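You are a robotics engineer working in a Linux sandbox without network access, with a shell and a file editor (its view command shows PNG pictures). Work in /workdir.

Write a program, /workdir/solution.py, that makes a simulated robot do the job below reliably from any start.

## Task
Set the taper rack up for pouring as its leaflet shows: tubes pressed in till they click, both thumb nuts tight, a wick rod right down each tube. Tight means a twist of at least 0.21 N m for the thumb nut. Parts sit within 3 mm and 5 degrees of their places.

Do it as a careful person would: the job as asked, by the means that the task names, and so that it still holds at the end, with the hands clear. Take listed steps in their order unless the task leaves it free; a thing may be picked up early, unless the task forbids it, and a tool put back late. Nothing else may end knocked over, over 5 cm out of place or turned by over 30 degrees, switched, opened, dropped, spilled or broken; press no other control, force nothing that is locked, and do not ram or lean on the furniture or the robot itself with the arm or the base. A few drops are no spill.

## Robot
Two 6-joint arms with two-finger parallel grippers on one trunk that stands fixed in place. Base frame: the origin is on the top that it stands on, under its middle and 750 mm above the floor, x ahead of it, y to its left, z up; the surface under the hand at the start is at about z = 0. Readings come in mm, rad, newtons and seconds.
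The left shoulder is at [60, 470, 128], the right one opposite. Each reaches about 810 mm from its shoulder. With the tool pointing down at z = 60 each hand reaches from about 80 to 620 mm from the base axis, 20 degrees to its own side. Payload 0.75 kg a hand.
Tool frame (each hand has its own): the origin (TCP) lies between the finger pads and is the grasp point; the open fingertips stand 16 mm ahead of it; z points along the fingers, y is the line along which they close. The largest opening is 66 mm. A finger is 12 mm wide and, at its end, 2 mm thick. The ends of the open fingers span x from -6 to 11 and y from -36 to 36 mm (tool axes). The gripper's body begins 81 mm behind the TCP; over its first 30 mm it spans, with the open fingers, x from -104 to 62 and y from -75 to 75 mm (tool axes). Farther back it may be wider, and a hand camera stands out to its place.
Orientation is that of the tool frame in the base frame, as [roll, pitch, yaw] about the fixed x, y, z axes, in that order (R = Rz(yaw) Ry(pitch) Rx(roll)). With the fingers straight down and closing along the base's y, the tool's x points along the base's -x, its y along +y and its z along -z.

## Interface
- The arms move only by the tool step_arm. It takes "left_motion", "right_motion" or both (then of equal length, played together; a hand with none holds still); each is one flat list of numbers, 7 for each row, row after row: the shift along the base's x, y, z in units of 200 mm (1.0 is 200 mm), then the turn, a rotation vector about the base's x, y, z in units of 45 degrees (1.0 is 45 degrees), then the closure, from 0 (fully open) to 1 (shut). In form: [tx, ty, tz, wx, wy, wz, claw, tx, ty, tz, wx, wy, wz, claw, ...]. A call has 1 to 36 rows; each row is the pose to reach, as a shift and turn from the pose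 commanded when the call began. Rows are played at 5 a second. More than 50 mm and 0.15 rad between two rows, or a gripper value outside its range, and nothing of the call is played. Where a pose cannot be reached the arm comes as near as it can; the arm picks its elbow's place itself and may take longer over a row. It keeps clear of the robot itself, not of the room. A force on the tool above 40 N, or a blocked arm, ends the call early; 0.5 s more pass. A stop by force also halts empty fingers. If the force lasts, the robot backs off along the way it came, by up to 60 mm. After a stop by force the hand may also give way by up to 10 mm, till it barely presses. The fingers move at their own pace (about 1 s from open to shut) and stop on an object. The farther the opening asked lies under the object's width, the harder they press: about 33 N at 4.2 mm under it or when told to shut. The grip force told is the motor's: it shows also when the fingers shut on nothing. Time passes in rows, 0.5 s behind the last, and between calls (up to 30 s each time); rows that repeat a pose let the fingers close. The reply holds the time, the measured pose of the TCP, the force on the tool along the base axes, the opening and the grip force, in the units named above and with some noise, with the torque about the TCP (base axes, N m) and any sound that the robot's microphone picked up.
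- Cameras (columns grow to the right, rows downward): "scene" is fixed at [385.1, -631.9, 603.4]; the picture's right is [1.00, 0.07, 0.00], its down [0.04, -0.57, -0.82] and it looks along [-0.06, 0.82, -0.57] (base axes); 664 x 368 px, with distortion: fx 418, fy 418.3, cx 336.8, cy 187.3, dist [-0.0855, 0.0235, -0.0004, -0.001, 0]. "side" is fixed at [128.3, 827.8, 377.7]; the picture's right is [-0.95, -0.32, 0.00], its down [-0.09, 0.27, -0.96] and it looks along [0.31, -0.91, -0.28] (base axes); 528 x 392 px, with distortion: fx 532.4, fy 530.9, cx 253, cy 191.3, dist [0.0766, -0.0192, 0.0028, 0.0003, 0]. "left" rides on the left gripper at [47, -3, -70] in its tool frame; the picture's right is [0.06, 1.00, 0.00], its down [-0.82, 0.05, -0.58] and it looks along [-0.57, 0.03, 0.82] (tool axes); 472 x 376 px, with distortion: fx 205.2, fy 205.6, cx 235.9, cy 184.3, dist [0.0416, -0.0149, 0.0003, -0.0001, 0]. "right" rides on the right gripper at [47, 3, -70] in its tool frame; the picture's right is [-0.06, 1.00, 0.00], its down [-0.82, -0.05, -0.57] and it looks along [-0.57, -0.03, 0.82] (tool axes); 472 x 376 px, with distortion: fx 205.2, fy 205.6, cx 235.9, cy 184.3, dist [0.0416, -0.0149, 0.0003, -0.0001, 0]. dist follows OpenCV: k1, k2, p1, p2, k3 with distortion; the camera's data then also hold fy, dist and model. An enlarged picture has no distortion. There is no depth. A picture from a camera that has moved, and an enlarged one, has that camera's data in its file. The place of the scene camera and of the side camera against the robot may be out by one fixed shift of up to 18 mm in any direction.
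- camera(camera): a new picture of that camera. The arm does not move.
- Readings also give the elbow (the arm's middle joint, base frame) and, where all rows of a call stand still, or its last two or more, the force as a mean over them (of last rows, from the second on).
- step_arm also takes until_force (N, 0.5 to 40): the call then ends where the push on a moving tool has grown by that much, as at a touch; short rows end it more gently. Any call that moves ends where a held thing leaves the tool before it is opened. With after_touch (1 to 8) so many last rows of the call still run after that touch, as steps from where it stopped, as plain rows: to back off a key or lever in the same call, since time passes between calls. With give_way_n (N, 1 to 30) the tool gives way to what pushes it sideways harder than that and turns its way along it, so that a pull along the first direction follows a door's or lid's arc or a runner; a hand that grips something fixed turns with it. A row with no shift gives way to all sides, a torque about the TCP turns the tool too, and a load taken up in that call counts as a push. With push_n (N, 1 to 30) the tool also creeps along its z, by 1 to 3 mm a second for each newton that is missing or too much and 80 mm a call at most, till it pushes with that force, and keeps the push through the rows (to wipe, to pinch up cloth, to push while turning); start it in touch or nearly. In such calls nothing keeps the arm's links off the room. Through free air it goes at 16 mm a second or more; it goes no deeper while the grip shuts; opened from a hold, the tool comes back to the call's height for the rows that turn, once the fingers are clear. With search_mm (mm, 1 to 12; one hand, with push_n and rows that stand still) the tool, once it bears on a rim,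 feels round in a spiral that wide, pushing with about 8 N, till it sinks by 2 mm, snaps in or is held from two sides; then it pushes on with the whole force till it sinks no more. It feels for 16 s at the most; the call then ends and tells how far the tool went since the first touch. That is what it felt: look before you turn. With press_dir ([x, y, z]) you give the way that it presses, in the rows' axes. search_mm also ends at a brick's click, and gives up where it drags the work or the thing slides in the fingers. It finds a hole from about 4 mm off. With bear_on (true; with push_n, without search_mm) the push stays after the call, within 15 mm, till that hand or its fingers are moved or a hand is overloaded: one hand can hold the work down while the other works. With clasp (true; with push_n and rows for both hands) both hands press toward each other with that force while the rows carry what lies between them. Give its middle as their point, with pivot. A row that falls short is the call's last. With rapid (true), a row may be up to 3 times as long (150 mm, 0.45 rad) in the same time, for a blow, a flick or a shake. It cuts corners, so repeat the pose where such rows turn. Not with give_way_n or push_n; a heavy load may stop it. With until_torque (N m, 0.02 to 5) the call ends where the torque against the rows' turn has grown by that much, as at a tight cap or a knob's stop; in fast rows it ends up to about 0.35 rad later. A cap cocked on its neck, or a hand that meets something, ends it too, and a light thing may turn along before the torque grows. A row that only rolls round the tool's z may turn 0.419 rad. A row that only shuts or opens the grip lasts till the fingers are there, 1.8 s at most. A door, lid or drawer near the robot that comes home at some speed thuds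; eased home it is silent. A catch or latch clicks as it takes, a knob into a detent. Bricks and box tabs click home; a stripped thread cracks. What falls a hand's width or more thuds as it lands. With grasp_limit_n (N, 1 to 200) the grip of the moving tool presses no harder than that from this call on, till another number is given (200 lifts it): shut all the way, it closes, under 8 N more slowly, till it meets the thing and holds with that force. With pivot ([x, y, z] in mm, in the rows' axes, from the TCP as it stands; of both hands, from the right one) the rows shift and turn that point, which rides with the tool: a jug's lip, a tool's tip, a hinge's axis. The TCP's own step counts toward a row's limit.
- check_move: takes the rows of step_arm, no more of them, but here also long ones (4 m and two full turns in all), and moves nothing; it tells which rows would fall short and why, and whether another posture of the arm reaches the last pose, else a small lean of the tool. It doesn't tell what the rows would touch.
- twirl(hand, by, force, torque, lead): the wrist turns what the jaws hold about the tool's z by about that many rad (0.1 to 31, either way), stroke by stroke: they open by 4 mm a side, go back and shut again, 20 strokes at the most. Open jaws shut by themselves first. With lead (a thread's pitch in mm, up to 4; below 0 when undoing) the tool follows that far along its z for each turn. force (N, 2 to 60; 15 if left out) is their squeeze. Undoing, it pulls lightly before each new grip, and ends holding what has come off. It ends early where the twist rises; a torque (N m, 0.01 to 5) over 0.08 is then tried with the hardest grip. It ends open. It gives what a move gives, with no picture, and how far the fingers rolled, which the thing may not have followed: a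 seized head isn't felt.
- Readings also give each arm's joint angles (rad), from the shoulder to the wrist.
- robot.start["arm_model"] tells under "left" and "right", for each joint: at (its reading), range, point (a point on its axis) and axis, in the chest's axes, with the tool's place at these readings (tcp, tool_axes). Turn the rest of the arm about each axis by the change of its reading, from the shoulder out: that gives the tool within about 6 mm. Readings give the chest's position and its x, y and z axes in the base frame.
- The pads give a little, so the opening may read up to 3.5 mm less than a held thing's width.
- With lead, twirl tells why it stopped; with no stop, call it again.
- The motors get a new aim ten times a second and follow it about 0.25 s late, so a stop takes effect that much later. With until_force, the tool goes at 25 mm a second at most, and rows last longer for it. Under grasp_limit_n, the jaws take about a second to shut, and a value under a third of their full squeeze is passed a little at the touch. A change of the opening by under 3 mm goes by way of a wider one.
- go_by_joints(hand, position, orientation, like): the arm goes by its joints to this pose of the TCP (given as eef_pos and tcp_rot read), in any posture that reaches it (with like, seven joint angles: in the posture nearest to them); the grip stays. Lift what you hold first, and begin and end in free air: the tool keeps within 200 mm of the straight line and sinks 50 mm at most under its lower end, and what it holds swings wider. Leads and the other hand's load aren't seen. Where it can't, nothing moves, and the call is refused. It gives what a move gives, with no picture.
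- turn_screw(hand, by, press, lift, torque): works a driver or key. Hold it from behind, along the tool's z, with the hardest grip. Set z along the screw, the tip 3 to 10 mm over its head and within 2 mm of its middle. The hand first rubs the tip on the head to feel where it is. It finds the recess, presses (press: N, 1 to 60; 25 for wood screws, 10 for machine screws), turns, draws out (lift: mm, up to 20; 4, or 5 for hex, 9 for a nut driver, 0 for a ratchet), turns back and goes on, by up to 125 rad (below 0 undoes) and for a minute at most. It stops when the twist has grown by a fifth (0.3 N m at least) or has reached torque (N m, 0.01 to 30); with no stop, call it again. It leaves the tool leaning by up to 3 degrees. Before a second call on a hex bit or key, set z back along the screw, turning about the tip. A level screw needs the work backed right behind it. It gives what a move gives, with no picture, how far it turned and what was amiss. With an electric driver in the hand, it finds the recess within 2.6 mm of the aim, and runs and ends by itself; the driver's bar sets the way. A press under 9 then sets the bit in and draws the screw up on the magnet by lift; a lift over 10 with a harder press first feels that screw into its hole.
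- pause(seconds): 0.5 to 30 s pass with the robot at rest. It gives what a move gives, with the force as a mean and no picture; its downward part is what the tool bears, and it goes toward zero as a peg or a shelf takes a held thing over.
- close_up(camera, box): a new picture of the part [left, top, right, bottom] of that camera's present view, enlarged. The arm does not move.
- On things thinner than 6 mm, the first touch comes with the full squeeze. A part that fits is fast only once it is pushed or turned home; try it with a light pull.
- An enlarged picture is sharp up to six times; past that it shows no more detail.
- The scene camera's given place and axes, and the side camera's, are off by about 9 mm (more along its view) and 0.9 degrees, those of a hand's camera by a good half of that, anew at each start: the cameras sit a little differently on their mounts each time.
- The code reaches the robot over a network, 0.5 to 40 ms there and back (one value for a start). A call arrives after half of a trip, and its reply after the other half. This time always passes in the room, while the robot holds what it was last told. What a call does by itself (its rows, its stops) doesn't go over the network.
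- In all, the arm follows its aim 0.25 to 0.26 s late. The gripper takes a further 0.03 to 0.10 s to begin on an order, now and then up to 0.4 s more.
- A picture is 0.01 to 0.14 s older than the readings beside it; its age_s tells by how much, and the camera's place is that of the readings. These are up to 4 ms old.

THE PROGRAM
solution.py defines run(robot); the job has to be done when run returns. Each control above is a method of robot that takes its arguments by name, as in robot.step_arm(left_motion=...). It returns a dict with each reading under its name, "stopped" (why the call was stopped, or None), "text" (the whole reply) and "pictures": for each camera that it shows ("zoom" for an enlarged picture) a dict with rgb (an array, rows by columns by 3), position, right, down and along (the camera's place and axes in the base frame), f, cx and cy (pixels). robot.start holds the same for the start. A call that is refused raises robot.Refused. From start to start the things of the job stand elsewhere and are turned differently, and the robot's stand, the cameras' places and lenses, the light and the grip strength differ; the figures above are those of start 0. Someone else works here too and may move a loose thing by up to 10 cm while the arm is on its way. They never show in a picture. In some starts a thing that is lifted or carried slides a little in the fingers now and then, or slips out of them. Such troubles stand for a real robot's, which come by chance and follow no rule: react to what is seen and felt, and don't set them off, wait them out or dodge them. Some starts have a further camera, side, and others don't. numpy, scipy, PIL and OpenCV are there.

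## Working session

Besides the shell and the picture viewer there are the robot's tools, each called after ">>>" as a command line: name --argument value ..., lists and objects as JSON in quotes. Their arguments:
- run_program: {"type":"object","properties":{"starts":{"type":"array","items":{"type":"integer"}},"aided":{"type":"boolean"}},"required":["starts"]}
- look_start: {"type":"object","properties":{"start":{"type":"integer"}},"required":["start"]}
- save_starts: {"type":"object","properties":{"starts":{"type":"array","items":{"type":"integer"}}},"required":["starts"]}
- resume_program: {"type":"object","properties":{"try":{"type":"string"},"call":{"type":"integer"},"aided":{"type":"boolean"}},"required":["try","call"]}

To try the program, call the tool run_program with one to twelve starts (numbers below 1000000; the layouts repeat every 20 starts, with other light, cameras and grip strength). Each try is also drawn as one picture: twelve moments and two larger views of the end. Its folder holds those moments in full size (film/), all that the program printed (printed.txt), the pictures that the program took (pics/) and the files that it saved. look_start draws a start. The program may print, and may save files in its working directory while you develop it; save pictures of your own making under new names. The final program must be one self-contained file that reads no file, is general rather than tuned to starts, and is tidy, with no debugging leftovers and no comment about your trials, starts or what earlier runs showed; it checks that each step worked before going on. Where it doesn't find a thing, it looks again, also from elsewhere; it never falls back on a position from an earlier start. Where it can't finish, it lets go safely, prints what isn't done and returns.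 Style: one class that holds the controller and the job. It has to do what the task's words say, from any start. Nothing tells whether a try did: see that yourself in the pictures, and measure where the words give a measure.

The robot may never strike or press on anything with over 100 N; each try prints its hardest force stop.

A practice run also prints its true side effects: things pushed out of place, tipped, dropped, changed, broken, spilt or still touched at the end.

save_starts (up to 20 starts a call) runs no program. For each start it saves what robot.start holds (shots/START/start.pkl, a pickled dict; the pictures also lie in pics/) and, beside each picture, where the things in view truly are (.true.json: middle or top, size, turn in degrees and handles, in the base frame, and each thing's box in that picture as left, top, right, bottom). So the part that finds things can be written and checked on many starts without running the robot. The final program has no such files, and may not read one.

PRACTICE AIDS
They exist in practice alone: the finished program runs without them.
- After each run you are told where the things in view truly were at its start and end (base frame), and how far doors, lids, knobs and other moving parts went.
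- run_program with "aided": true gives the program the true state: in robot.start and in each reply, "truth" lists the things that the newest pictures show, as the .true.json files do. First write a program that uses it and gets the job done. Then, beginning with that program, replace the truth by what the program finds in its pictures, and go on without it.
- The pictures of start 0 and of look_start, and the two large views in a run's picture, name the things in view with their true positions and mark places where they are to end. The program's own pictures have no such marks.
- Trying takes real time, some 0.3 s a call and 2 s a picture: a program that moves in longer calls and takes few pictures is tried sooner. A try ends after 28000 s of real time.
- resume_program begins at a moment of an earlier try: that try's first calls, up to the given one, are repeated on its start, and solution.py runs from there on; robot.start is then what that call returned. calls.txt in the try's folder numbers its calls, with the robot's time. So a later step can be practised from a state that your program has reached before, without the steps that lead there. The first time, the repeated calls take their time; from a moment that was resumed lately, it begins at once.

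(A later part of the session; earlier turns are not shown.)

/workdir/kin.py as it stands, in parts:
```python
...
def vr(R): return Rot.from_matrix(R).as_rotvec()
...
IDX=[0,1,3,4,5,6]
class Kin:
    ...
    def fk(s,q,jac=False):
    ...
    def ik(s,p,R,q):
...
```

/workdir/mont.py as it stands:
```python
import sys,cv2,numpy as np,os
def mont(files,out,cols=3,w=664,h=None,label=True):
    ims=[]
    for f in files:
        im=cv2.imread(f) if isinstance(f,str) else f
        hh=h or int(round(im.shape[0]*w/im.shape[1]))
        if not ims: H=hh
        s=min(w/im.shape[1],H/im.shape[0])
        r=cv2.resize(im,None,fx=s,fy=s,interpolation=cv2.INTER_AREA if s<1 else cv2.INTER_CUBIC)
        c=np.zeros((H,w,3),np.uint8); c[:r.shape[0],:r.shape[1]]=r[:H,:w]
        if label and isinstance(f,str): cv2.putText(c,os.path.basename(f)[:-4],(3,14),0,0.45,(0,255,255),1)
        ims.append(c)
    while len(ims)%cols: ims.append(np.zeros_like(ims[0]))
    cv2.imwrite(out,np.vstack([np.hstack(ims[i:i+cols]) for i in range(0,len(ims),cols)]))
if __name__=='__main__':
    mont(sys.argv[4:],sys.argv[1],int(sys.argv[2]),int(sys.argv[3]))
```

>>> run_program --starts '[0]' --aided true

```text
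start 0: the program ran to its end; ended at 108 s after 134 calls; force stops 0; side effects: none; picture: runs/003_start0/film.png
truly, at the start (base frame, mm): rack base middle [428.0, 67.0, 59.0], turned -95.0 degrees; wick rod middle [450.0, -219.0, 71.0], turned 111.0 degrees; wick rod middle [430.0, -167.0, 71.0], turned 111.0 degrees; wick rod middle [379.0, -185.0, 71.0], turned 111.0 degrees; wick rod middle [398.0, -238.0, 71.0], turned 111.0 degrees; pouring trough middle [145.0, 189.0, 10.0], turned 70.0 degrees; mould tube middle [478.0, 301.0, 59.0], turned 106.0 degrees; mould tube middle [463.0, 355.0, 59.0], turned 106.0 degrees; mould tube middle [409.0, 340.0, 59.0], turned 106.0 degrees; mould tube middle [424.0, 286.0, 59.0], turned 106.0 degrees; thumb nut middle [318.0, 288.0, 8.0], turned 50.0 degrees; thumb nut middle [286.0, 17.0, 8.0], turned 78.0 degrees; tube block middle [444.0, 321.0, 11.0], turned -74.0 degrees; rod block middle [415.0, -202.0, 20.0], turned -69.0 degrees; taper rack leaflet middle [630.0, 198.0, 133.0], turned -87.0 degrees; lantern post middle [410.0, -380.0, 69.0], turned -90.0 degrees
truly, at the end (base frame, mm): rack base middle [428.0, 67.0, 59.0], turned -95.0 degrees; wick rod middle [450.0, -219.0, 71.0], turned 111.0 degrees; wick rod middle [430.0, -167.0, 71.0], turned 111.0 degrees; wick rod middle [379.0, -185.0, 71.0], turned 111.0 degrees; wick rod middle [398.0, -238.0, 71.0], turned 111.0 degrees; pouring trough middle [145.0, 189.0, 10.0], turned 70.0 degrees; mould tube middle [478.0, 301.0, 59.0], turned 106.0 degrees; mould tube middle [463.0, 355.0, 59.0], turned 106.0 degrees; mould tube middle [409.0, 340.0, 59.0], turned 106.0 degrees; mould tube middle [424.0, 286.0, 59.0], turned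 106.0 degrees; thumb nut middle [318.0, 288.0, 8.0], turned 50.0 degrees; thumb nut middle [286.0, 17.0, 8.0], turned 78.0 degrees; tube block middle [444.0, 321.0, 11.0], turned -74.0 degrees; lantern post middle [410.0, -380.0, 69.0], turned -90.0 degrees; lantern post middle [410.0, -440.0, 69.0], turned -90.0 degrees; lantern roof middle [295.0, -420.0, 32.0], turned -85.0 degrees
ock', 'left_eef_pos', 'left_tcp_rot', 'left_ft_force', 'left_moment', 'left_finger_gap', 'left_gripper_force', 'left_joint angles', 'left_elbow', 'right_eef_pos', 'right_tcp_rot', 'right_ft_force', 'right_moment', 'right_finger_gap', 'right_gripper_force', 'right_joint angles', 'right_elbow', "right joints allow a turn about the tool's z of", 'chest position', 'chest axes', 'truth', 'pictures']) dict_keys([])
clock: 4.9
left_eef_pos: [340.0, 172.3, 205.6]
left_tcp_rot: [-3.137, 0.269, 2.358]
left_ft_force: [1.2, -0.5, 2.0]
left_moment: [0.08, 0.05, 0.02]
left_finger_gap: 66.0
left_gripper_force: 0.1
left_joint angles: [0.817, -0.007, 0.0, 1.681, -0.003, 1.201, 0.033]
left_elbow: [96.4, 426.4, 428.1]
right_eef_pos: [301.9, -380.1, 264.8]
right_tcp_rot: [3.126, 0.0, -2.794]
right_ft_force: [3.3, 0.9, 1.3]
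right_moment: [0.03, -0.06, -0.03]
right_finger_gap: 65.8
right_gripper_force: 0.1
right_joint angles: [0.342, -0.328, 0.0, 1.787, 0.016, 1.682, -0.003]
right_elbow: [21.7, -481.4, 429.1]
left joints allow a turn about the tool's z of: [2.967, -2.967]
chest position: [-0.2, -0.0, 127.9]
chest axes: [[1.0, 0.0, 0.0], [0.0, 1.0, 0.0], [0.0, 0.0, 1.0]]
clock: 78.7
left_eef_pos: [338.6, 171.3, 199.4]
left_tcp_rot: [-3.137, 0.26, 2.353]
left_ft_force: [0.0, 0.2, -0.2]
left_mean force: [-0.39, 0.14, 0.37]
left_moment: [0.09, 0.01, 0.0]
left_finger_gap: 66.0
left_gripper_force: 0.0
left_joint angles: [0.822, 0.0, 0.0, 1.691, -0.003, 1.192, 0.033]
left_elbow: [99.4, 425.9, 428.6]
right_eef_pos: [299.3, -381.5, 265.4]
right_tcp_rot: [3.124, 0.0, -2.794]
right_ft_force: [0.8, 0.4, 0.0]
right_mean force: [0.33, 0.14, -0.06]
right_moment: [-0.04, 0.03, -0.01]
right_finger_gap: 65.8
right_gripper_force: 0.2
right_joint angles: [0.34, -0.337, 0.0, 1.792, 0.017, 1.686, -0.005]
right_elbow: [17.9, -483.7, 430.1]
chest position: [-0.2, -0.0, 127.9]
chest axes: [[1.0, 0.0, 0.0], [0.0, 1.0, 0.0], [0.0, 0.0, 1.0]]
86.49568057060242
dict_keys(['stopped', 'text', 'taken', 'truth', 'pictures']) taken
dict_keys(['stopped', 'text', 'taken', 'truth', 'pictures']) taken
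dict_keys(['stopped', 'text', 'taken', 'truth', 'pictures']) taken
dict_keys(['stopped', 'text', 'taken', 'truth', 'pictures']) taken
dict_keys(['stopped', 'text', 'taken', 'truth', 'pictures']) taken
dict_keys(['stopped', 'text', 'taken', 'truth', 'pictures']) taken
dict_keys(['stopped', 'text', 'taken', 'truth', 'pictures']) taken
dict_keys(['stopped', 'text', 'taken', 'truth', 'pictures']) taken
134.02303051948547
```

```bash
cd /workdir; ls runs/003_start0 runs/003_start0/pics; python3 mont.py pics/m.png 4 472 runs/003_start0/pics/0[0-9][0-9]_left.png runs/003_start0/pics/*zoom*.png; cat > a1.py <<'E'
import pickle,numpy as np
from kin import *
np.set_printoptions(precision=1,suppress=True,linewidth=200)
L=pickle.load(open('runs/003_start0/log.pkl','rb'))
k=Kin(L[0]['r'],'left')
q=k.at
for i,e in enumerate(L):
    r=e['r']
    if 'left_eef_pos' not in r: print(i,e['name'],round(e['wall'],1)); continue
    qm=np.array(r['left_joint angles'])[IDX]
    qc,err=k.ik(*e['cmd']['left'],qm)
    Rm=Rot.from_euler('xyz',r['left_tcp_rot']).as_matrix()
    print(i,r['clock'],round(e['wall'],1),'cmd',e['cmd']['left'][0],'err',np.array(r['left_eef_pos'])-e['cmd']['left'][0],1000*vr(Rm@e['cmd']['left'][1].T),'q',qm*1000,'dq',(qm-qc)*1000,'F',r['left_ft_force'],'fk',k.fk(qm)[0]-r['left_eef_pos'])
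E
python3 a1.py
```

```text
runs/003_start0:
calls.txt
film
film.png
log.pkl
pics
printed.txt
solution.py

runs/003_start0/pics:
000_left.json
000_left.png
000_right.json
000_right.png
000_scene.json
000_scene.png
000_side.json
000_side.png
117_left.json
117_left.png
118_zoom.json
118_zoom.png
121_left.json
121_left.png
122_zoom.json
122_zoom.png
126_left.json
126_left.png
127_zoom.json
127_zoom.png
131_left.json
131_left.png
132_zoom.json
132_zoom.png
135_left.json
135_left.png
136_zoom.json
136_zoom.png
140_left.json
140_left.png
141_zoom.json
141_zoom.png
145_left.json
145_left.png
146_zoom.json
146_zoom.png
149_left.json
149_left.png
150_zoom.json
150_zoom.png
153_left.json
153_left.png
154_zoom.json
154_zoom.png
0 0.0 0.0 cmd [385.  336.3 271.4] err [0. 0. 0.] [0. 0. 0.] q [ 391.   -7. 1435.   -2. 1728.  389.] dq [-0.1 -0.8  1.2 -0.7 -0.2 -1.3] F [-0.2, -1.0, -0.6] fk [-0.2  0.3 -0. ]
1 3.0 2.4 cmd [385.  336.3 271.4] err [ 0.1 -0.1  0. ] [-0.   0.  -2.2] q [ 391.   -7. 1435.   -2. 1728.  389.] dq [-0.1 -0.8  1.2 -0.7 -0.2 -1.3] F [1.2, -1.1, 0.3] fk [-0.3  0.4 -0. ]
2 4.9 4.2 cmd [340. 170. 200.] err [0.  2.3 5.6] [-8.2 -2.   0.6] q [ 817.   -7. 1681.   -3. 1201.   33.] dq [ -7.6 -12.2  -0.4   7.8   6.9  -7.7] F [1.2, -0.5, 2.0] fk [-0.2  0.4 -0.8]
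3 5.7 4.9 cmd [342. 170. 200.] err [-1.3  1.8  2.9] [-4.7  1.6 -3.4] q [ 817.   -2. 1681.   -2. 1199.   30.] dq [ -3.5 -11.6   4.9   7.7   4.   -6.3] F [-0.1, 0.9, 1.1] fk [-0.6  0.2 -0.1]
4 6.4 6.3 cmd [344. 170. 200.] err [-2.6  2.   1.6] [-1.9  4.4 -3.4] q [ 815.    2. 1681.   -2. 1199.   26.] dq [ -1.5 -12.1  10.3   6.6   3.1  -6. ] F [-1.6, 2.0, -0.3] fk [-0.5  0.4 -0.4]
5 7.2 7.1 cmd [346. 170. 200.] err [-2.5  2.2 -0.3] [-0.4  5.8 -3.4] q [ 810.    9. 1677.    0. 1199.   21.] dq [-2.5 -9.6 11.8  7.5  2.1 -6.7] F [-2.8, 2.7, -0.5] fk [-0.4  0.3  0. ]
6 7.9 7.7 cmd [348. 170. 200.] err [-3.7  2.5 -1.2] [ 0.3  7.9 -3.6] q [ 808.   12. 1676.    0. 1199.   19.] dq [ -0.5 -11.1  16.3   6.4   1.2  -4.4] F [-2.0, 1.9, -1.2] fk [-0.3  0.2  0. ]
7 8.6 8.4 cmd [350. 170. 200.] err [-3.3  2.6 -0.8] [ 0.3  7.9 -3.6] q [ 803.   16. 1670.    2. 1199.   14.] dq [ -1.6 -11.6  15.8   7.3   0.2  -5.2] F [-3.2, 2.5, -0.8] fk [-0.3  0.1  0.1]
8 9.4 9.1 cmd [348. 170. 200.] err [-1.2  2.5 -0.7] [-1.1  6.5 -2.6] q [ 803.   16. 1670.    2. 1199.   14.] dq [-5.5 -7.1 10.3  8.4  1.2 -9.4] F [-1.2, 1.1, -0.9] fk [-0.4  0.2 -0. ]
9 10.1 9.9 cmd [346. 170. 200.] err [-0.2  0.9 -0.6] [-3.2  5.8 -2.9] q [ 808.   16. 1670.    2. 1196.   17.] dq [ -4.5  -2.6   4.8   9.5  -0.9 -10.7] F [0.8, -1.3, 1.1] fk [-0.5 -0.   0. ]
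10 10.8 10.6 cmd [344. 170. 200.] err [ 0.7  0.6 -1.4] [-1.8  7.2 -2.9] q [ 810.   16. 1672.    2. 1196.   21.] dq [ -6.5   1.9   1.3  10.6   0.1 -11. ] F [2.1, -1.5, 0.9] fk [-0.3  0.   0.1]
11 11.6 12.1 cmd [342. 170. 200.] err [ 1.2 -0.1 -2.5] [-1.1 10.7 -2.4] q [ 813.   16. 1676.    2. 1196.   26.] dq [ -7.5   6.4  -0.1  11.7   1.  -10.3] F [2.3, -2.7, 1.3] fk [-0.3  0.5 -0.1]
12 12.3 12.9 cmd [340. 170. 200.] err [ 1.9  0.3 -4.4] [ 3.2 14.9 -2.4] q [ 815.   16. 1681.    2. 1194.   28.] dq [ -9.6  10.8  -0.4  12.8  -0.1 -12.7] F [2.1, -2.9, 1.9] fk [-0.2  0.1  0.1]
13 13.1 13.6 cmd [338. 170. 200.] err [ 1.5  0.4 -5.6] [ 3.9 15.6 -2.4] q [ 820.   12. 1689.    0. 1194.   33.] dq [ -8.7  11.2   2.2  12.    0.7 -12. ] F [3.9, -3.1, 1.6] fk [-0.4  0.4  0.2]
14 13.8 14.3 cmd [336. 170. 200.] err [ 1.7 -0.2 -6. ] [ 3.9 15.6 -2.4] q [ 824.   10. 1693.    0. 1192.   38.] dq [ -8.8  13.6   1.   13.1  -0.5 -11.5] F [3.7, -3.5, 0.5] fk [-0.3  0.4  0.1]
15 14.6 15.0 cmd [334. 170. 200.] err [ 0.9 -0.9 -5.1] [ 2.5 14.2 -2.4] q [ 833.    5. 1696.   -3. 1190.   45.] dq [-4.  13.  -1.2 11.3 -1.7 -8.9] F [2.4, -3.2, 0.9] fk [-0.2 -0.5  0.3]
16 15.3 15.8 cmd [332. 170. 200.] err [ 1.4 -0.5 -5.2] [ 3.9 15.6 -2.4] q [ 834.    0. 1702.   -3. 1190.   47.] dq [ -7.2  12.3  -0.4  12.5  -0.9 -11.4] F [2.2, -2.9, 1.8] fk [-0.2  0.1  0.4]
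17 16.0 16.5 cmd [330. 170. 200.] err [ 1.6 -0.3 -5.5] [ 3.9 15.6 -2.4] q [ 838.   -3. 1707.   -5. 1190.   51.] dq [ -7.4  13.7  -0.5  11.6  -0.2 -12. ] F [3.3, -4.3, 0.9] fk [-0.2  0.1  0.2]
18 16.8 18.0 cmd [332. 170. 200.] err [-0.5 -0.2 -5.5] [ 3.9 15.6 -2.4] q [ 838.   -3. 1707.   -5. 1190.   51.] dq [-3.2  9.3  4.6 10.5 -0.9 -7.4] F [2.2, -3.3, 0.4] fk [-0.1 -0.   0.2]
19 17.5 18.7 cmd [334. 170. 200.] err [-2.3  0.  -5.4] [ 3.9 15.6 -4.4] q [ 838.   -3. 1707.   -5. 1190.   51.] dq [ 1.   5.   9.8  9.3 -1.7 -2.9] F [1.9, -1.7, -0.2] fk [-0.3 -0.2  0.1]
20 18.2 19.4 cmd [336. 170. 200.] err [-2.5  1.4 -5.2] [ 3.2 13.5 -2.1] q [ 831.   -3. 1707.   -5. 1190.   44.] dq [-1.8  0.6 15.   8.1 -2.5 -5.5] F [-0.2, 0.1, -0.9] fk [-0.   0.3 -0.1]
21 19.0 20.1 cmd [338. 170. 200.] err [-3.2  2.6 -4.9] [ 5.2 12.9 -3.6] q [ 827.   -3. 1707.   -5. 1190.   40.] dq [-1.7 -3.8 20.2  7.  -3.3 -5. ] F [-1.3, 0.8, -1.0] fk [-0.2  0.2 -0.4]
22 19.7 20.8 cmd [340. 170. 200.] err [-3.   2.5 -2.9] [ 1.   8.6 -3.6] q [ 822.   -3. 1702.   -3. 1190.   37.] dq [-2.6 -8.2 20.6  7.8 -4.1 -3.7] F [-2.4, 1.3, -0.5] fk [-0.4  0.5 -0.7]
23 20.5 21.5 cmd [340. 172. 200.] err [-1.6  1.6 -2.7] [-0.4  7.2 -3.6] q [ 819.   -3. 1700.   -3. 1190.   30.] dq [-1.8 -3.4 12.8  6.8 -3.1 -6.6] F [-1.3, 0.7, -0.5] fk [-0.5 -0.1 -0.2]
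24 21.2 22.2 cmd [340. 174. 200.] err [-0.8  0.5 -2.6] [-0.4  7.2 -3.6] q [ 813.   -3. 1700.   -2. 1190.   26.] dq [-4.   1.3  7.1  6.7 -2.1 -6.5] F [0.5, -1.0, 0.0] fk [ 0.3  0.6 -0.3]
25 21.9 23.7 cmd [340. 176. 200.] err [ 0.  -0.5 -2.8] [-0.4  7.2 -3.6] q [ 812.   -3. 1702.    0. 1190.   23.] dq [-1.1  6.1  3.5  7.7 -1.2 -5.4] F [2.4, -2.3, 1.3] fk [-0.8 -0.1 -0.8]
26 22.7 24.4 cmd [340. 178. 200.] err [-0.2 -0.2 -6. ] [ 6.6 12.9 -2.4] q [ 806.   -5. 1710.    0. 1189.   17.] dq [-3.2  8.8  5.9  6.6 -1.3 -7.3] F [3.3, -2.5, 1.5] fk [-0.1  0.6  0.5]
27 23.4 25.1 cmd [340. 180. 200.] err [-0.9 -0.4 -5.7] [ 6.6 12.9 -2.4] q [ 805.   -9. 1716.    2. 1187.   16.] dq [-0.3  9.5  6.3  7.5 -2.4 -4.1] F [3.3, -3.0, 1.1] fk [-0.2 -0.2 -0.2]
28 24.2 25.9 cmd [340. 178. 200.] err [-0.9  1.6 -5.7] [ 6.6 12.9 -2.4] q [ 805.  -10. 1717.    2. 1187.   16.] dq [-4.2  3.8 12.9  8.6 -3.3 -8.3] F [-0.1, -0.1, -0.2] fk [-0.5 -0.  -0.1]
29 24.9 26.6 cmd [340. 176. 200.] err [-0.9  3.6 -5.5] [ 4.5 12.2 -2.6] q [ 805.  -10. 1716.    2. 1187.   16.] dq [ -8.1  -0.9  17.5   9.7  -4.2 -12.4] F [-0.3, -0.1, -0.8] fk [-0.3 -0.2  0. ]
30 25.6 27.3 cmd [340. 174. 200.] err [-0.8  3.7 -3.9] [ 1.7 10.7 -3.9] q [ 808.  -10. 1712.    2. 1187.   19.] dq [ -9.   -5.7  19.1  10.7  -5.1 -13.5] F [-1.0, 1.0, -2.1] fk [-0.6  0.2 -0.2]
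31 26.4 28.0 cmd [340. 172. 200.] err [-1.3  3.5 -1.9] [-4.6  7.1 -4.4] q [ 812.  -10. 1705.    2. 1187.   24.] dq [ -8.8 -10.4  17.8  11.8  -6.1 -12.6] F [-1.9, 2.6, -2.2] fk [-0.2  0.1  0.2]
32 27.1 29.5 cmd [340. 170. 200.] err [-2.1  3.7 -1.7] [-4.6  7.1 -2.4] q [ 817.   -7. 1703.    2. 1187.   28.] dq [ -7.6 -12.2  21.6  12.8  -7.1 -12.7] F [-2.2, 3.0, -1.5] fk [-0.4  0.  -0.5]
33 27.9 30.3 cmd [340. 168. 200.] err [-1.2  3.8 -1.6] [-6.   5.7 -2.4] q [ 819.   -2. 1696.    0. 1187.   31.] dq [ -9.4 -12.   20.3  11.9  -8.2 -13.7] F [-1.9, 2.6, -1.5] fk [-0.3  0.2 -0.2]
34 28.6 31.0 cmd [340. 166. 200.] err [-1.5  3.6 -0.6] [-6.   5.7 -2.4] q [ 824.    2. 1688.    0. 1190.   37.] dq [ -8.1 -12.8  18.2  12.9  -6.2 -11.6] F [-2.0, 2.2, -2.1] fk [-0.4 -0.1 -0.2]
35 29.4 31.7 cmd [340. 164. 200.] err [-1.8  3.4 -1.3] [-4.6  7.1 -2.4] q [ 829.    7. 1684.   -2. 1190.   42.] dq [ -6.8 -12.6  20.1  11.9  -7.3 -10.6] F [-2.0, 2.6, -0.6] fk [-0.5  0.  -0.1]
36 30.1 32.5 cmd [340. 162. 200.] err [-0.8  2.8 -0.8] [-6.7  5.  -2.4] q [ 831.   14. 1674.   -3. 1192.   44.] dq [ -8.5 -10.5  16.   11.9  -6.5 -12.5] F [-1.5, 3.3, -2.3] fk [-0.4  0.4 -0.1]
37 30.8 33.2 cmd [340. 160. 200.] err [-1.3  2.6 -1.2] [-6.   5.7 -2.4] q [ 836.   19. 1670.   -3. 1192.   49.] dq [ -7.1 -10.4  18.   12.9  -7.6 -11.4] F [-2.4, 1.6, -1.8] fk [-0.5  0.3 -0.4]
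38 31.6 34.0 cmd [340. 162. 200.] err [-1.1  0.4 -0.9] [-6.   5.7 -2.4] q [ 836.   19. 1669.   -3. 1192.   49.] dq [-3.5 -5.5 11.  11.9 -6.5 -7.5] F [-1.3, 1.5, -0.8] fk [-0.6  0.3 -0.3]
39 32.3 35.4 cmd [340. 164. 200.] err [-0.4 -0.8 -1. ] [-6.   5.7 -2.4] q [ 834.   19. 1669.   -3. 1192.   47.] dq [-1.8 -0.6  5.1 10.9 -5.3 -5.6] F [1.1, -0.3, -0.9] fk [-0.7  0.1 -0.2]
40 33.0 36.2 cmd [340. 166. 200.] err [-0.2 -1.8 -2.1] [-3.2  7.2 -2.1] q [ 831.   19. 1672.   -3. 1192.   44.] dq [-1.1  4.2  2.2  9.9 -4.2 -4.6] F [2.0, -1.1, 2.0] fk [-0.4  0.4 -0.2]
41 33.8 36.9 cmd [340. 168. 200.] err [ 0.2 -1.  -4.5] [ 1.  11.4 -2.1] q [ 826.   19. 1679.   -3. 1192.   40.] dq [-2.4  9.   3.3  8.9 -3.2 -4.7] F [2.5, -1.7, 0.8] fk [-0.4  0.2 -0.2]
42 34.5 37.6 cmd [340. 170. 200.] err [ 0.5 -1.  -5.9] [ 6.6 12.9 -3.4] q [ 822.   19. 1684.   -3. 1192.   35.] dq [-2.6 13.8  2.6  7.8 -2.1 -5.7] F [3.1, -3.6, 1.4] fk [-0.3  0.2 -0.6]
43 35.3 38.3 cmd [340. 170. 202.] err [ 0.8 -0.4 -7.3] [ 4.5 12.2 -2.6] q [ 820.   16. 1684.   -3. 1192.   33.] dq [-4.6 11.5  8.4  7.8 -8.7 -7.6] F [2.1, -3.3, -0.1] fk [-0.1  0.3  0.1]
44 36.0 39.1 cmd [340. 170. 204.] err [ 0.   0.2 -9.1] [ 7.4 15.  -2.6] q [ 820.   16. 1684.   -3. 1197.   33.] dq [ -4.6  12.2  14.2   7.8 -10.2  -7.5] F [1.3, -2.2, -1.3] fk [ 0.   0.4 -0.4]
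45 36.8 39.8 cmd [340. 170. 206.] err [ -0.6   1.2 -10.7] [11.6 19.2 -3.6] q [ 820.   16. 1682.   -3. 1204.   33.] dq [-4.6 12.9 18.2  7.8 -9.8 -7.4] F [0.5, 0.0, -2.1] fk [ 0.   0.  -0.4]
46 37.5 41.3 cmd [340. 170. 208.] err [-0.2  0.4 -9.8] [10.2 17.8 -3.6] q [ 820.   14. 1674.   -3. 1211.   33.] dq [-4.6 11.5 16.1  7.7 -9.4 -7.4] F [0.7, 0.3, -2.0] fk [-0.1  0.6 -0.1]
47 38.2 42.1 cmd [340. 170. 210.] err [ -0.7   1.  -10.4] [11.6 19.2 -3.6] q [ 820.   14. 1670.   -3. 1218.   33.] dq [-4.6 12.1 18.1  7.7 -9.  -7.3] F [0.2, -0.4, -1.9] fk [ 0.1  0.3 -0.4]
48 39.0 42.8 cmd [340. 170. 208.] err [-0.6  0.9 -8.1] [11.6 19.2 -3.6] q [ 820.   12. 1670.   -3. 1218.   33.] dq [-4.6  9.5 12.1  7.7 -2.4 -7.4] F [1.5, -0.3, -1.7] fk [-0.1  0.5  0.1]
49 39.7 43.6 cmd [340. 170. 206.] err [ 0.3  0.  -5.5] [ 5.9 13.6 -2.6] q [ 820.   12. 1669.   -3. 1211.   33.] dq [-4.6  8.9  5.2  7.8 -2.8 -7.4] F [1.6, -2.3, 0.5] fk [0.1 0.3 0.2]
50 40.5 44.3 cmd [340. 170. 204.] err [ 0.4 -0.5 -4.3] [ 3.1 10.8 -2.6] q [ 820.   12. 1672.   -3. 1206.   33.] dq [-4.6  8.2  2.2  7.8 -1.2 -7.5] F [2.2, -2.3, 0.8] fk [0.2 0.6 0.2]
51 41.2 45.0 cmd [340. 170. 202.] err [ 0.1  0.1 -4.5] [ 4.5 12.2 -2.6] q [ 820.   12. 1679.   -3. 1201.   33.] dq [-4.6  7.5  3.4  7.8  0.3 -7.6] F [2.7, -2.6, 1.2] fk [0.  0.4 0.2]
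52 41.9 45.8 cmd [340. 170. 200.] err [ 0.  -0.1 -4.1] [ 3.1 10.8 -2.6] q [ 820.   12. 1686.   -3. 1194.   33.] dq [-4.6  6.8  4.6  7.8 -0.1 -7.7] F [1.9, -3.3, 0.9] fk [-0.1  0.8 -0.3]
53 42.7 47.3 cmd [340. 170. 198.] err [ 0.4 -0.3 -2.7] [ 1.   8.6 -2.6] q [ 820.   12. 1688.   -3. 1189.   33.] dq [-4.6  6.   0.8  7.9  1.4 -7.7] F [1.9, -2.6, 0.9] fk [-0.1  0.6 -0.1]
54 43.4 48.1 cmd [340. 170. 196.] err [ 0.3  0.1 -2.8] [ 1.   8.6 -2.6] q [ 820.   12. 1695.   -3. 1182.   33.] dq [-4.6  5.2  2.1  7.9  1.  -7.8] F [2.0, -2.8, 0.5] fk [-0.2  0.4 -0.1]
55 44.1 48.8 cmd [340. 170. 194.] err [ 0.3 -0.2 -2.3] [-0.4  7.2 -2.6] q [ 820.   12. 1702.   -3. 1173.   33.] dq [-4.6  4.3  3.4  7.9 -1.5 -7.9] F [1.7, -2.4, 1.9] fk [-0.1  0.7 -0.6]
56 44.9 49.5 cmd [340. 170. 192.] err [-0.1  0.3 -2.7] [-0.4  7.2 -2.6] q [ 820.   10. 1709.   -3. 1166.   33.] dq [-4.6  1.4  4.7  7.9 -1.9 -8. ] F [2.0, -2.7, 1.0] fk [-0.   0.5  0.6]
57 45.6 50.3 cmd [340. 170. 190.] err [ 0.1  0.  -1.6] [-1.1  6.5 -3.6] q [ 820.   10. 1712.   -3. 1161.   33.] dq [-4.6  0.5  2.1  8.  -0.4 -8. ] F [1.6, -1.7, 0.8] fk [-0.1  0.6  0.7]
58 46.4 51.0 cmd [340. 170. 192.] err [ 0.   0.  -3.6] [-1.1  6.5 -3.6] q [ 820.   10. 1714.   -3. 1161.   33.] dq [-4.6  1.4  9.7  7.9 -6.9 -8. ] F [0.2, -0.3, -1.4] fk [-0.3  0.9 -0. ]
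59 47.1 51.8 cmd [340. 170. 194.] err [-0.9  1.5 -6.1] [ 5.2 12.9 -2.6] q [ 820.   10. 1712.   -3. 1169.   33.] dq [-4.6  2.3 13.4  7.9 -5.5 -7.9] F [0.4, -0.1, -1.3] fk [-0.1  0.2  0.8]
60 47.9 53.2 cmd [340. 170. 196.] err [-1.2  1.4 -6.9] [ 5.9 13.6 -2.6] q [ 820.   10. 1709.   -3. 1175.   33.] dq [-4.6  3.2 16.1  7.9 -6.  -7.8] F [-0.2, 0.0, -1.0] fk [-0.1  0.7  0.3]
61 48.6 53.9 cmd [340. 170. 198.] err [-1.3  1.5 -7. ] [ 5.9 13.6 -2.6] q [ 820.   10. 1703.   -3. 1182.   33.] dq [-4.6  4.  15.8  7.9 -5.6 -7.7] F [-0.8, -0.3, -1.7] fk [0.  0.5 0.1]
62 49.3 54.7 cmd [340. 170. 200.] err [-1.2  1.4 -8.1] [ 5.9 13.6 -2.6] q [ 820.   10. 1700.   -3. 1185.   33.] dq [-4.6  4.8 18.6  7.8 -9.1 -7.7] F [0.9, 0.6, -2.4] fk [0.  0.5 0.1]
63 50.1 55.4 cmd [340. 170. 200.] err [-1.4  2.7 -4.7] [-0.  12.3 -0.7] q [ 826.   10. 1688.  -16. 1206.   42.] dq [-5.9 -4.2 19.8 10.7 -7.2 -7.6] F [-0.8, 1.8, -1.3] fk [-0.7  0.1 -0.1]
64 50.8 56.2 cmd [340. 170. 200.] err [-2.6  2.6 -1.4] [-4.8  4.1 -3.6] q [ 836.   10. 1676.  -33. 1223.   52.] dq [ -3.  -13.4  21.    9.1  -9.4  -6.1] F [-2.5, 2.5, -2.0] fk [-0.4 -0.   0. ]
65 51.5 56.9 cmd [340. 170. 200.] err [-2.   2.7 -0.9] [-4.5  9.1 -4. ] q [ 840.   21. 1656.  -44. 1248.   56.] dq [ -6.1 -11.7  14.3  13.2  -3.6 -10. ] F [-1.6, 1.9, -0.7] fk [-0.3 -0.1  0.9]
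66 52.3 57.6 cmd [340. 170. 200.] err [-0.9  0.3  0. ] [ 0.7  2.7 -5.4] q [ 840.   23. 1656.  -40. 1236.   54.] dq [ 1.  -0.4  1.   2.1  3.6 -4.1] F [0.5, -1.5, 1.2] fk [-0.3 -0.1 -0.4]
67 53.0 59.1 cmd [340. 170. 200.] err [-0.2 -0.7 -2.8] [ 6.2  8.8 -5. ] q [ 833.   21. 1667.  -23. 1218.   45.] dq [ 1.1  6.8 -1.2  3.7  4.8 -4.6] F [1.2, -2.4, 0.9] fk [-0.8  0.1  0.2]
68 53.8 59.9 cmd [340. 170. 200.] err [-0.6 -1.2 -5.9] [ 7.4  7.9 -5.3] q [ 827.   14. 1689.   -9. 1189.   38.] dq [ 2.4  8.8  7.6  1.8 -5.1 -2.7] F [2.2, -2.8, 0.7] fk [-0.5  0.4 -0.1]
69 54.5 60.6 cmd [340. 170. 200.] err [ 0.4 -0.9 -5.5] [ 7.2 15.3 -5.7] q [ 815.   10. 1693.   14. 1180.   23.] dq [-2.3 13.7 -1.7  8.6  4.9 -8.1] F [2.8, -2.5, 0.9] fk [-0.6  0.2  0.2]
70 55.2 61.3 cmd [340. 170. 200.] err [ 0.2 -1.1 -5.8] [10.5 14.9 -6.1] q [ 808.    3. 1705.   28. 1161.   14.] dq [-1.8 15.4 -2.9  5.8  4.8 -7. ] F [2.9, -2.9, 0.4] fk [0.1 0.3 0.3]
71 56.0 62.0 cmd [340. 170. 200.] err [-0.1 -1.4 -5.3] [12.5 15.7 -6.2] q [ 803.   -5. 1716.   44. 1145.    5.] dq [ 0.7 16.  -5.1  4.6  7.6 -5.2] F [3.4, -3.5, 0.1] fk [-0.1 -0.   0.2]
72 56.7 62.8 cmd [340. 170. 200.] err [-0.4 -0.6 -5.8] [ 1.4  8.4 -5.7] q [ 808.   -7. 1719.   30. 1147.   14.] dq [-1.8  5.4 11.1  7.8 -9.2 -7. ] F [0.6, -1.5, -1.1] fk [-0.4  0.4  0.2]
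73 57.5 63.5 cmd [340. 170. 200.] err [-1.5  1.1 -2.7] [-1.2  9.6 -6.2] q [ 813.   -7. 1707.   16. 1171.   21.] dq [ -4.3  -3.3  12.3  10.6  -4.1 -10.1] F [-2.1, 1.9, -1.1] fk [-0.2  0.4 -0. ]
74 58.2 65.1 cmd [340. 170. 200.] err [-1.9  1.5 -1.6] [-9.5  2.2 -5.4] q [ 820.   -7. 1702.    2. 1180.   30.] dq [ -4.6 -12.2  20.6  12.8 -14.1 -10.7] F [-3.1, 3.2, -1.4] fk [-0.4  0.3  0.1]
75 58.9 65.8 cmd [340. 170. 200.] err [-2.4  1.2 -1.1] [-3.7  3.2 -6.1] q [ 817.    3. 1684.   12. 1206.   24.] dq [  0.2 -10.5  15.    5.5  -5.8  -6.5] F [-1.3, 2.7, -1.2] fk [-0.5  0.2  0.5]
76 59.7 66.5 cmd [340. 170. 200.] err [-2.5  1.4 -0.4] [ 0.6 -1.4 -5. ] q [ 810.   12. 1670.   24. 1227.   17.] dq [  1.  -10.   13.4   0.7  -2.6  -3.9] F [-2.5, 2.0, -1.7] fk [-0.1  0.6  0. ]
77 60.4 67.2 cmd [340. 170. 200.] err [-2.5  1.6 -0.9] [-4.2 -4.1 -5.6] q [ 803.   17. 1665.   42. 1236.    7.] dq [  1.7 -13.7  20.7   2.2 -11.5  -4.8] F [-2.4, 2.6, -0.8] fk [-0.7  0.1 -0.1]
78 61.2 68.0 cmd [340. 170. 200.] err [-1.5  1.7 -0.8] [-1.4 11.8 -4.5] q [ 803.   17. 1663.   35. 1232.    9.] dq [ -6.   -5.    6.4  11.7   2.4 -11.9] F [0.6, 0.3, 0.9] fk [0.1 0.1 0.6]
79 62.0 68.7 cmd [340. 170. 200.] err [ 0.  -0.3 -2.2] [-3.6 10.1 -6.3] q [ 812.   17. 1670.   19. 1211.   19.] dq [ -4.8   3.5   1.   12.5  -0.8 -11.5] F [2.3, -2.5, 1.4] fk [-0.1 -0.1  0.5]
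80 62.7 69.4 cmd [340. 170. 200.] err [ 0.3 -0.2 -6.2] [ 3.9 18.4 -4.9] q [ 819.   17. 1684.    3. 1196.   28.] dq [ -5.6  11.8   2.6  13.8   1.9 -12.7] F [3.3, -4.0, 0.6] fk [-0.6  0.1  0.4]
81 63.5 70.8 cmd [340. 170. 200.] err [ 0.2 -1.4 -5.3] [ 1.6 15.3 -6. ] q [ 829.    9. 1695.  -16. 1176.   42.] dq [-3.5 12.   1.1 12.6 -0.6 -9.4] F [2.8, -2.9, 1.4] fk [-0.4  0.3 -0. ]
82 64.2 71.6 cmd [340. 170. 200.] err [ 0.7 -0.2 -5.6] [ 8.2 17.3 -3.1] q [ 836.    3. 1705.  -37. 1162.   52.] dq [ -4.5  14.   -1.3   9.8   2.8 -10.7] F [3.7, -3.5, 1.3] fk [-0.2 -0.2  0.1]
83 64.9 72.2 cmd [340. 170. 200.] err [ 0.  -0.2 -5. ] [ 3.5 19.3 -1.2] q [ 843.   -7. 1719.  -51. 1145.   65.] dq [-5.6 11.9  0.3 14.4  3.1 -9.7] F [2.9, -4.0, 0.8] fk [-0.2 -0.  -0.3]
84 65.7 72.9 cmd [340. 170. 200.] err [-1.5  0.6 -5.5] [ 7.8  4.9 -1.6] q [ 843.   -9. 1719.  -49. 1152.   65.] dq [ 2.5  2.  12.7 -2.2 -7.2  2.3] F [-0.2, -0.1, -1.3] fk [0.1 0.  0.6]
85 66.4 73.6 cmd [340. 170. 200.] err [-2.4  2.1 -4. ] [ 5.5  4.2 -4. ] q [ 834.   -9. 1712.  -28. 1169.   49.] dq [ 1.5 -6.  18.1  0.6 -7.6 -2.4] F [-1.4, 1.6, -1.1] fk [-0.2 -0.3  0.5]
86 67.2 74.3 cmd [340. 170. 200.] err [-2.   2.1 -0.9] [ 1.6  1.  -3.1] q [ 824.   -3. 1695.   -9. 1192.   37.] dq [-0.6 -8.2 13.6  1.8 -2.1 -3.7] F [-3.2, 2.8, -2.0] fk [-0.3  0.2 -0.4]
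87 67.9 75.1 cmd [340. 170. 200.] err [-1.8  1.8 -1.1] [ -2.6   5.1 -10.6] q [ 824.   -3. 1695.   -9. 1192.   51.] dq [ -3.5  -8.4  13.8   8.2  -2.5 -14.1] F [-1.8, 0.8, -0.5] fk [-0.5  0.5 -0.2]
88 68.7 76.6 cmd [340. 170. 200.] err [-1.7  1.9 -1. ] [-6.3  8.3 -3.9] q [ 824.   -3. 1695.   -9. 1192.   77.] dq [ -6.3  -8.6  14.1  14.5  -3.  -12.5] F [-1.0, 0.8, 0.0] fk [-0.6  0.4 -0.3]
89 69.4 77.3 cmd [340. 170. 200.] err [-1.5  2.4 -1. ] [-2.8  4.9 -7.6] q [ 827.   -3. 1695.  -21. 1192.  101.] dq [ -6.2  -9.   14.5   8.8  -3.7 -12.9] F [-0.5, 1.8, 0.2] fk [-0.   0.6 -0.2]
90 70.1 78.0 cmd [340. 170. 200.] err [-2.1  1.7 -0.8] [-3.5  5.6 -4.9] q [ 827.   -3. 1695.  -14. 1192.   80.] dq [-3.3 -8.6 14.1  9.5 -3.  -9.5] F [0.2, 0.2, 0.2] fk [-0.4  0.4 -0.5]
91 70.9 78.7 cmd [340. 170. 200.] err [-2.5  1.8 -0.7] [ 2.2  7.3 -3.1] q [ 827.   -2. 1691.  -12. 1197.   61.] dq [-0.5 -7.4  9.8  5.2  2.5 -4.1] F [-1.6, 1.9, -1.2] fk [-0.3  0.1  0.2]
92 71.6 79.4 cmd [340. 170. 200.] err [-2.4  1.8 -0.7] [1.  8.6 0.4] q [ 824.   -2. 1691.   -5. 1197.   38.] dq [-0.6 -7.2  9.6  5.8  2.9 -2.7] F [-1.5, 2.3, -1.0] fk [-0.4  0.   0.2]
93 72.3 80.1 cmd [340. 170. 200.] err [-2.   1.4 -0.5] [ 0.3  5.1 -5.1] q [ 820.   -2. 1691.    2. 1194.    9.] dq [-1.7 -7.1  9.4  6.5  0.1 -7.2] F [-1.3, 0.3, 0.0] fk [-0.2  0.2  0.1]
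94 73.1 80.8 cmd [340. 170. 200.] err [-1.9  1.4 -0.5] [-1.5  7.3 -3.9] q [ 815.   -2. 1691.   10. 1194.  -16.] dq [-3.9 -7.1  9.4  8.1  0.1 -7.8] F [-0.9, 1.7, -1.4] fk [0.1 0.6 0.1]
95 73.8 82.4 cmd [340. 170. 200.] err [-1.8  0.8 -0.4] [-2.4  2.5 -4.1] q [ 815.   -2. 1689.   14. 1192.  -37.] dq [-1.  -7.1  7.5  5.8 -2.  -4.4] F [-0.3, 0.0, 0.1] fk [0.1 0.1 0.8]
96 74.7 83.2 cmd [340. 170. 200.] err [-1.4  1.1 -0.5] [-3.   5.9 -6.9] q [ 815.    0. 1689.   12. 1192.  -19.] dq [ -3.9  -5.1   7.4  10.1  -1.9 -10.8] F [0.7, 1.0, 0.3] fk [ 0.  -0.1  0.1]
97 75.4 84.0 cmd [340. 170. 200.] err [-1.3  1.5 -0.4] [-4.4  7.2 -5.4] q [ 817.    0. 1691.    7. 1192.    3.] dq [ -4.7  -5.1   9.4  11.5  -1.9 -13.2] F [-0.6, -1.2, 0.4] fk [-0.3 -0.1 -0.7]
98 76.1 84.7 cmd [340. 170. 200.] err [-1.3  1.4 -0.5] [-1.2  3.7 -6.1] q [ 822.    0. 1691.   -5. 1192.   31.] dq [-2.6 -5.2  9.6  5.8 -2.1 -9.7] F [-0.2, 0.9, -0.7] fk [-0.2  0.2 -0.6]
99 78.7 86.5 cmd [340. 170. 200.] err [-1.4  1.3 -0.6] [-1.9  4.4 -4.4] q [ 822.    0. 1691.   -3. 1192.   33.] dq [-2.6 -5.2  9.6  7.8 -2.1 -7.7] F [0.0, 0.2, -0.2] fk [-0.3  0.  -0.5]
100 79.8 88.3 cmd [340. 170. 200.] err [-2.1  1.6 -0.8] [-4.   1.1 -3.2] q [ 819.  164. 1457.    3. 1520.   30.] dq [ -0.7 -11.6  17.7   3.   -7.5  -3.1] F [-2.3, 2.5, -1.8] fk [-0.3  0.5  0.2]
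101 80.8 89.2 cmd [340. 170. 170.] err [-0.6  0.1  5.6] [-7.5 -2.4 -3.2] q [ 819.  176. 1522.    3. 1440.   30.] dq [-0.7 -9.  -4.7  3.   9.4 -3.1] F [0.4, -0.2, 1.6] fk [-0.4  0.5 -0.5]
102 camera 90.6
103 close_up 91.6
104 81.8 92.5 cmd [360. 120. 170.] err [-1.9  5.3  0.3] [ 6.3 15.1  1.8] q [ 853.  230. 1471.    9. 1281.  -17.] dq [-8.2 -9.9 11.5  6.9 12.6 -3.9] F [-2.6, 2.1, -0.8] fk [0.1 0.5 0. ]
105 82.7 93.4 cmd [360. 120. 170.] err [-1.4  4.5  0.8] [ 3.9 11.8  2. ] q [ 855.  232. 1468.    9. 1278.  -17.] dq [-6.2 -7.9  8.5  6.9  9.6 -3.9] F [-2.5, 2.3, 0.1] fk [-0.2 -0.3 -0.3]
106 camera 94.8
107 close_up 95.8
108 84.6 97.3 cmd [400. 170. 170.] err [-2.7  1.1  0.1] [-10.   22.6   3.1] q [ 716.  330. 1316.   23. 1506. -855.] dq [-7.2 -3.7  5.  23.7  8.6 -6.2] F [-4.0, 2.8, -0.9] fk [-0.5 -0.3  0.1]
109 85.5 98.9 cmd [400. 170. 170.] err [-2.4  1.6  0.1] [-7.  22.6  3.1] q [ 716.  332. 1314.   19. 1508. -855.] dq [-7.2 -1.7  3.  19.7 10.6 -6.2] F [-3.7, 2.7, -2.1] fk [-0.2 -0.2 -0.2]
110 camera 100.1
111 close_up 101.0
112 88.9 103.7 cmd [300. 100. 170.] err [-1.   0.6 -7. ] [18.6  5.  -3.6] q [1000.  300. 1384.   -5. 1475.  995.] dq [ 5.2 10.5  6.8 -5.6 -0.3  1.5] F [0.6, -1.8, -1.1] fk [-0.6 -0.3  0.4]
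113 89.9 104.6 cmd [300. 100. 170.] err [-1.   0.8 -6.8] [20.6  5.  -3.6] q [1000.  300. 1384.   -7. 1477.  997.] dq [ 5.2 10.5  6.8 -7.6  1.7  3.5] F [0.5, -0.7, 0.1] fk [-0.5  0.   0.2]
114 camera 106.4
115 close_up 107.3
116 91.9 108.9 cmd [330. 120. 170.] err [-0.7 -0.4 -6. ] [15.7 12.  -7.6] q [ 965.   49. 1785. -138.  909.  321.] dq [ 1.5 14.6 -2.9  3.3  6.9 -7.3] F [2.4, -3.6, 0.3] fk [-0.1 -0.3 -0. ]
117 92.9 109.8 cmd [330. 120. 160.] err [-1.5  0.1 -4. ] [ 8.2  9.2 -8.3] q [ 963.   47. 1817. -136.  871.  323.] dq [ -0.5   4.    5.4   9.1   1.  -11.3] F [1.9, -3.2, -0.4] fk [-0.3  0.5  0. ]
118 camera 111.2
119 close_up 112.1
120 95.2 114.1 cmd [410. 320. 170.] err [-1.7  1.7 -0.5] [-9.2 -3.  -1.5] q [ 400.   77. 1672.    7. 1388.   45.] dq [ -5.1 -11.3  15.9   7.  -10.   -9.8] F [-2.5, 2.8, -1.6] fk [-0.4 -0.2  0.1]
121 96.1 115.7 cmd [410. 320. 170.] err [-1.7  2.1 -0.2] [-5.9  0.  -3.5] q [ 400.   79. 1670.    5. 1391.   45.] dq [-5.1 -9.3 13.9  5.  -7.  -9.8] F [-2.7, 1.5, -2.0] fk [-0.2 -0.3 -0.4]
122 camera 116.8
123 close_up 117.8
124 99.6 120.6 cmd [170. 230. 170.] err [ 1.9 -0.9  0.7] [-0.6 18.9  1.2] q [1124. -283. 2061.   17. 1370. -799.] dq [-16.7   8.4 -11.7  17.6   9.2 -18.7] F [1.4, -2.9, 0.6] fk [-0.3 -0.2  0.5]
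125 100.7 121.7 cmd [170. 230. 120.] err [ 1.3 -0.6  6. ] [-7.  15.9 -0.8] q [1124. -244. 2183.   17. 1204. -803.] dq [-16.7  -4.4 -16.5  17.7  21.7 -22.9] F [-0.4, -0.8, 2.0] fk [ 0.1  0.3 -0.2]
126 camera 123.5
127 close_up 124.4
128 104.2 127.3 cmd [310. 290. 120.] err [-5.1  1.6  1.4] [-2.2 -1.3 -6.5] q [ 628. -117. 2070.    2. 1189.  271.] dq [  4.2 -20.8  18.3   1.8   2.1  -2.4] F [-2.2, 0.5, -0.7] fk [-0.7  0.6 -0.2]
129 105.3 128.3 cmd [310. 290.  70.] err [-2.  -0.5  5.4] [-10.1 -11.2  -5.6] q [ 628.  -42. 2155.    2. 1014.  272.] dq [  4.2 -24.4   7.1   1.8   2.   -1.4] F [0.0, -0.2, 1.7] fk [-0.2  0.1  0.3]
130 camera 129.5
131 close_up 130.3
132 107.5 131.8 cmd [310. 290. 170.] err [-1.7  1.7 -4.6] [ 5.6 10.7 -6.5] q [ 621. -143. 1944.    2. 1354.  265.] dq [-2.8  2.7 13.6  1.8 -3.6 -8.5] F [-0.1, -1.0, -2.0] fk [-0.3  0.3 -0.2]
133 camera 133.3
134 close_up 134.0
```

View /workdir/pics/m.png

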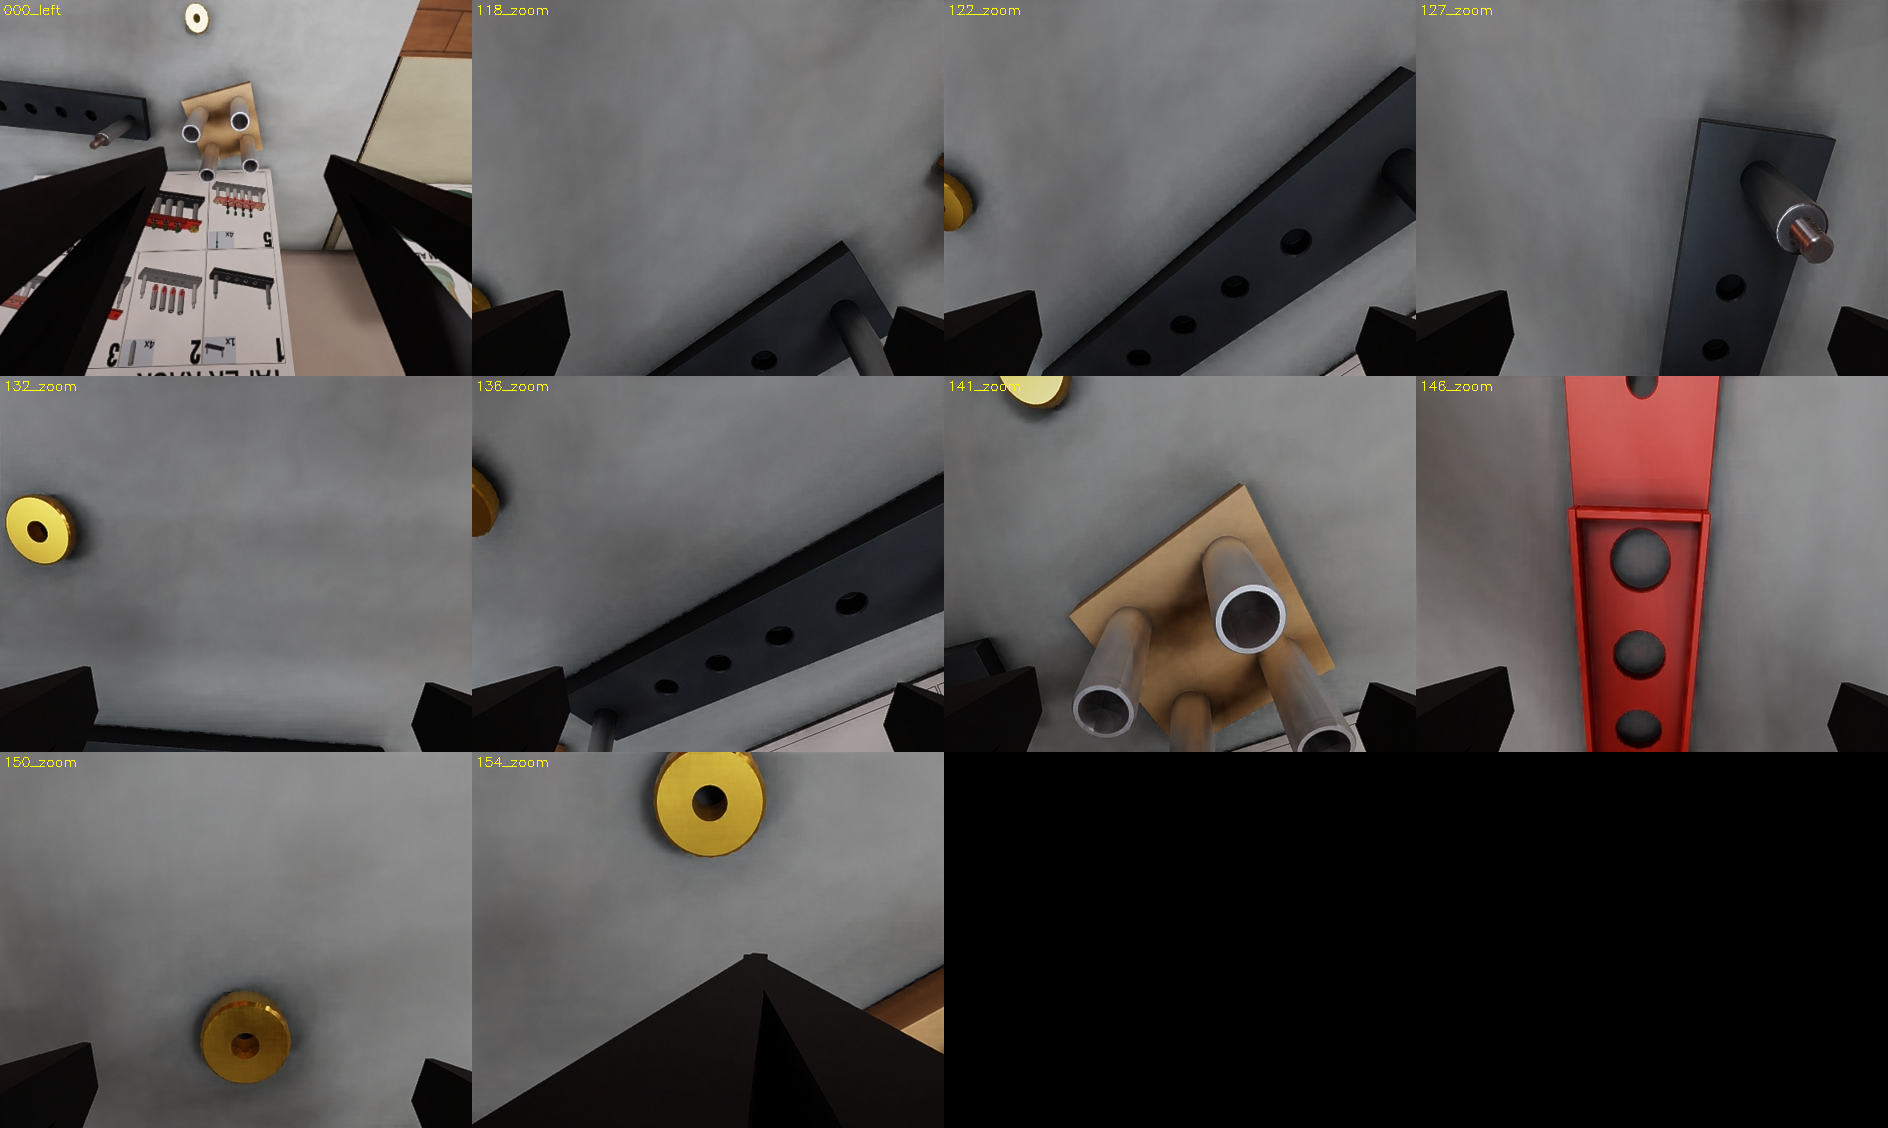

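```bash
cd /workdir; python3 mont.py pics/m.png 3 660 runs/003_start0/pics/1[0-9][0-9]_left.png
```

```text
(no output)
```

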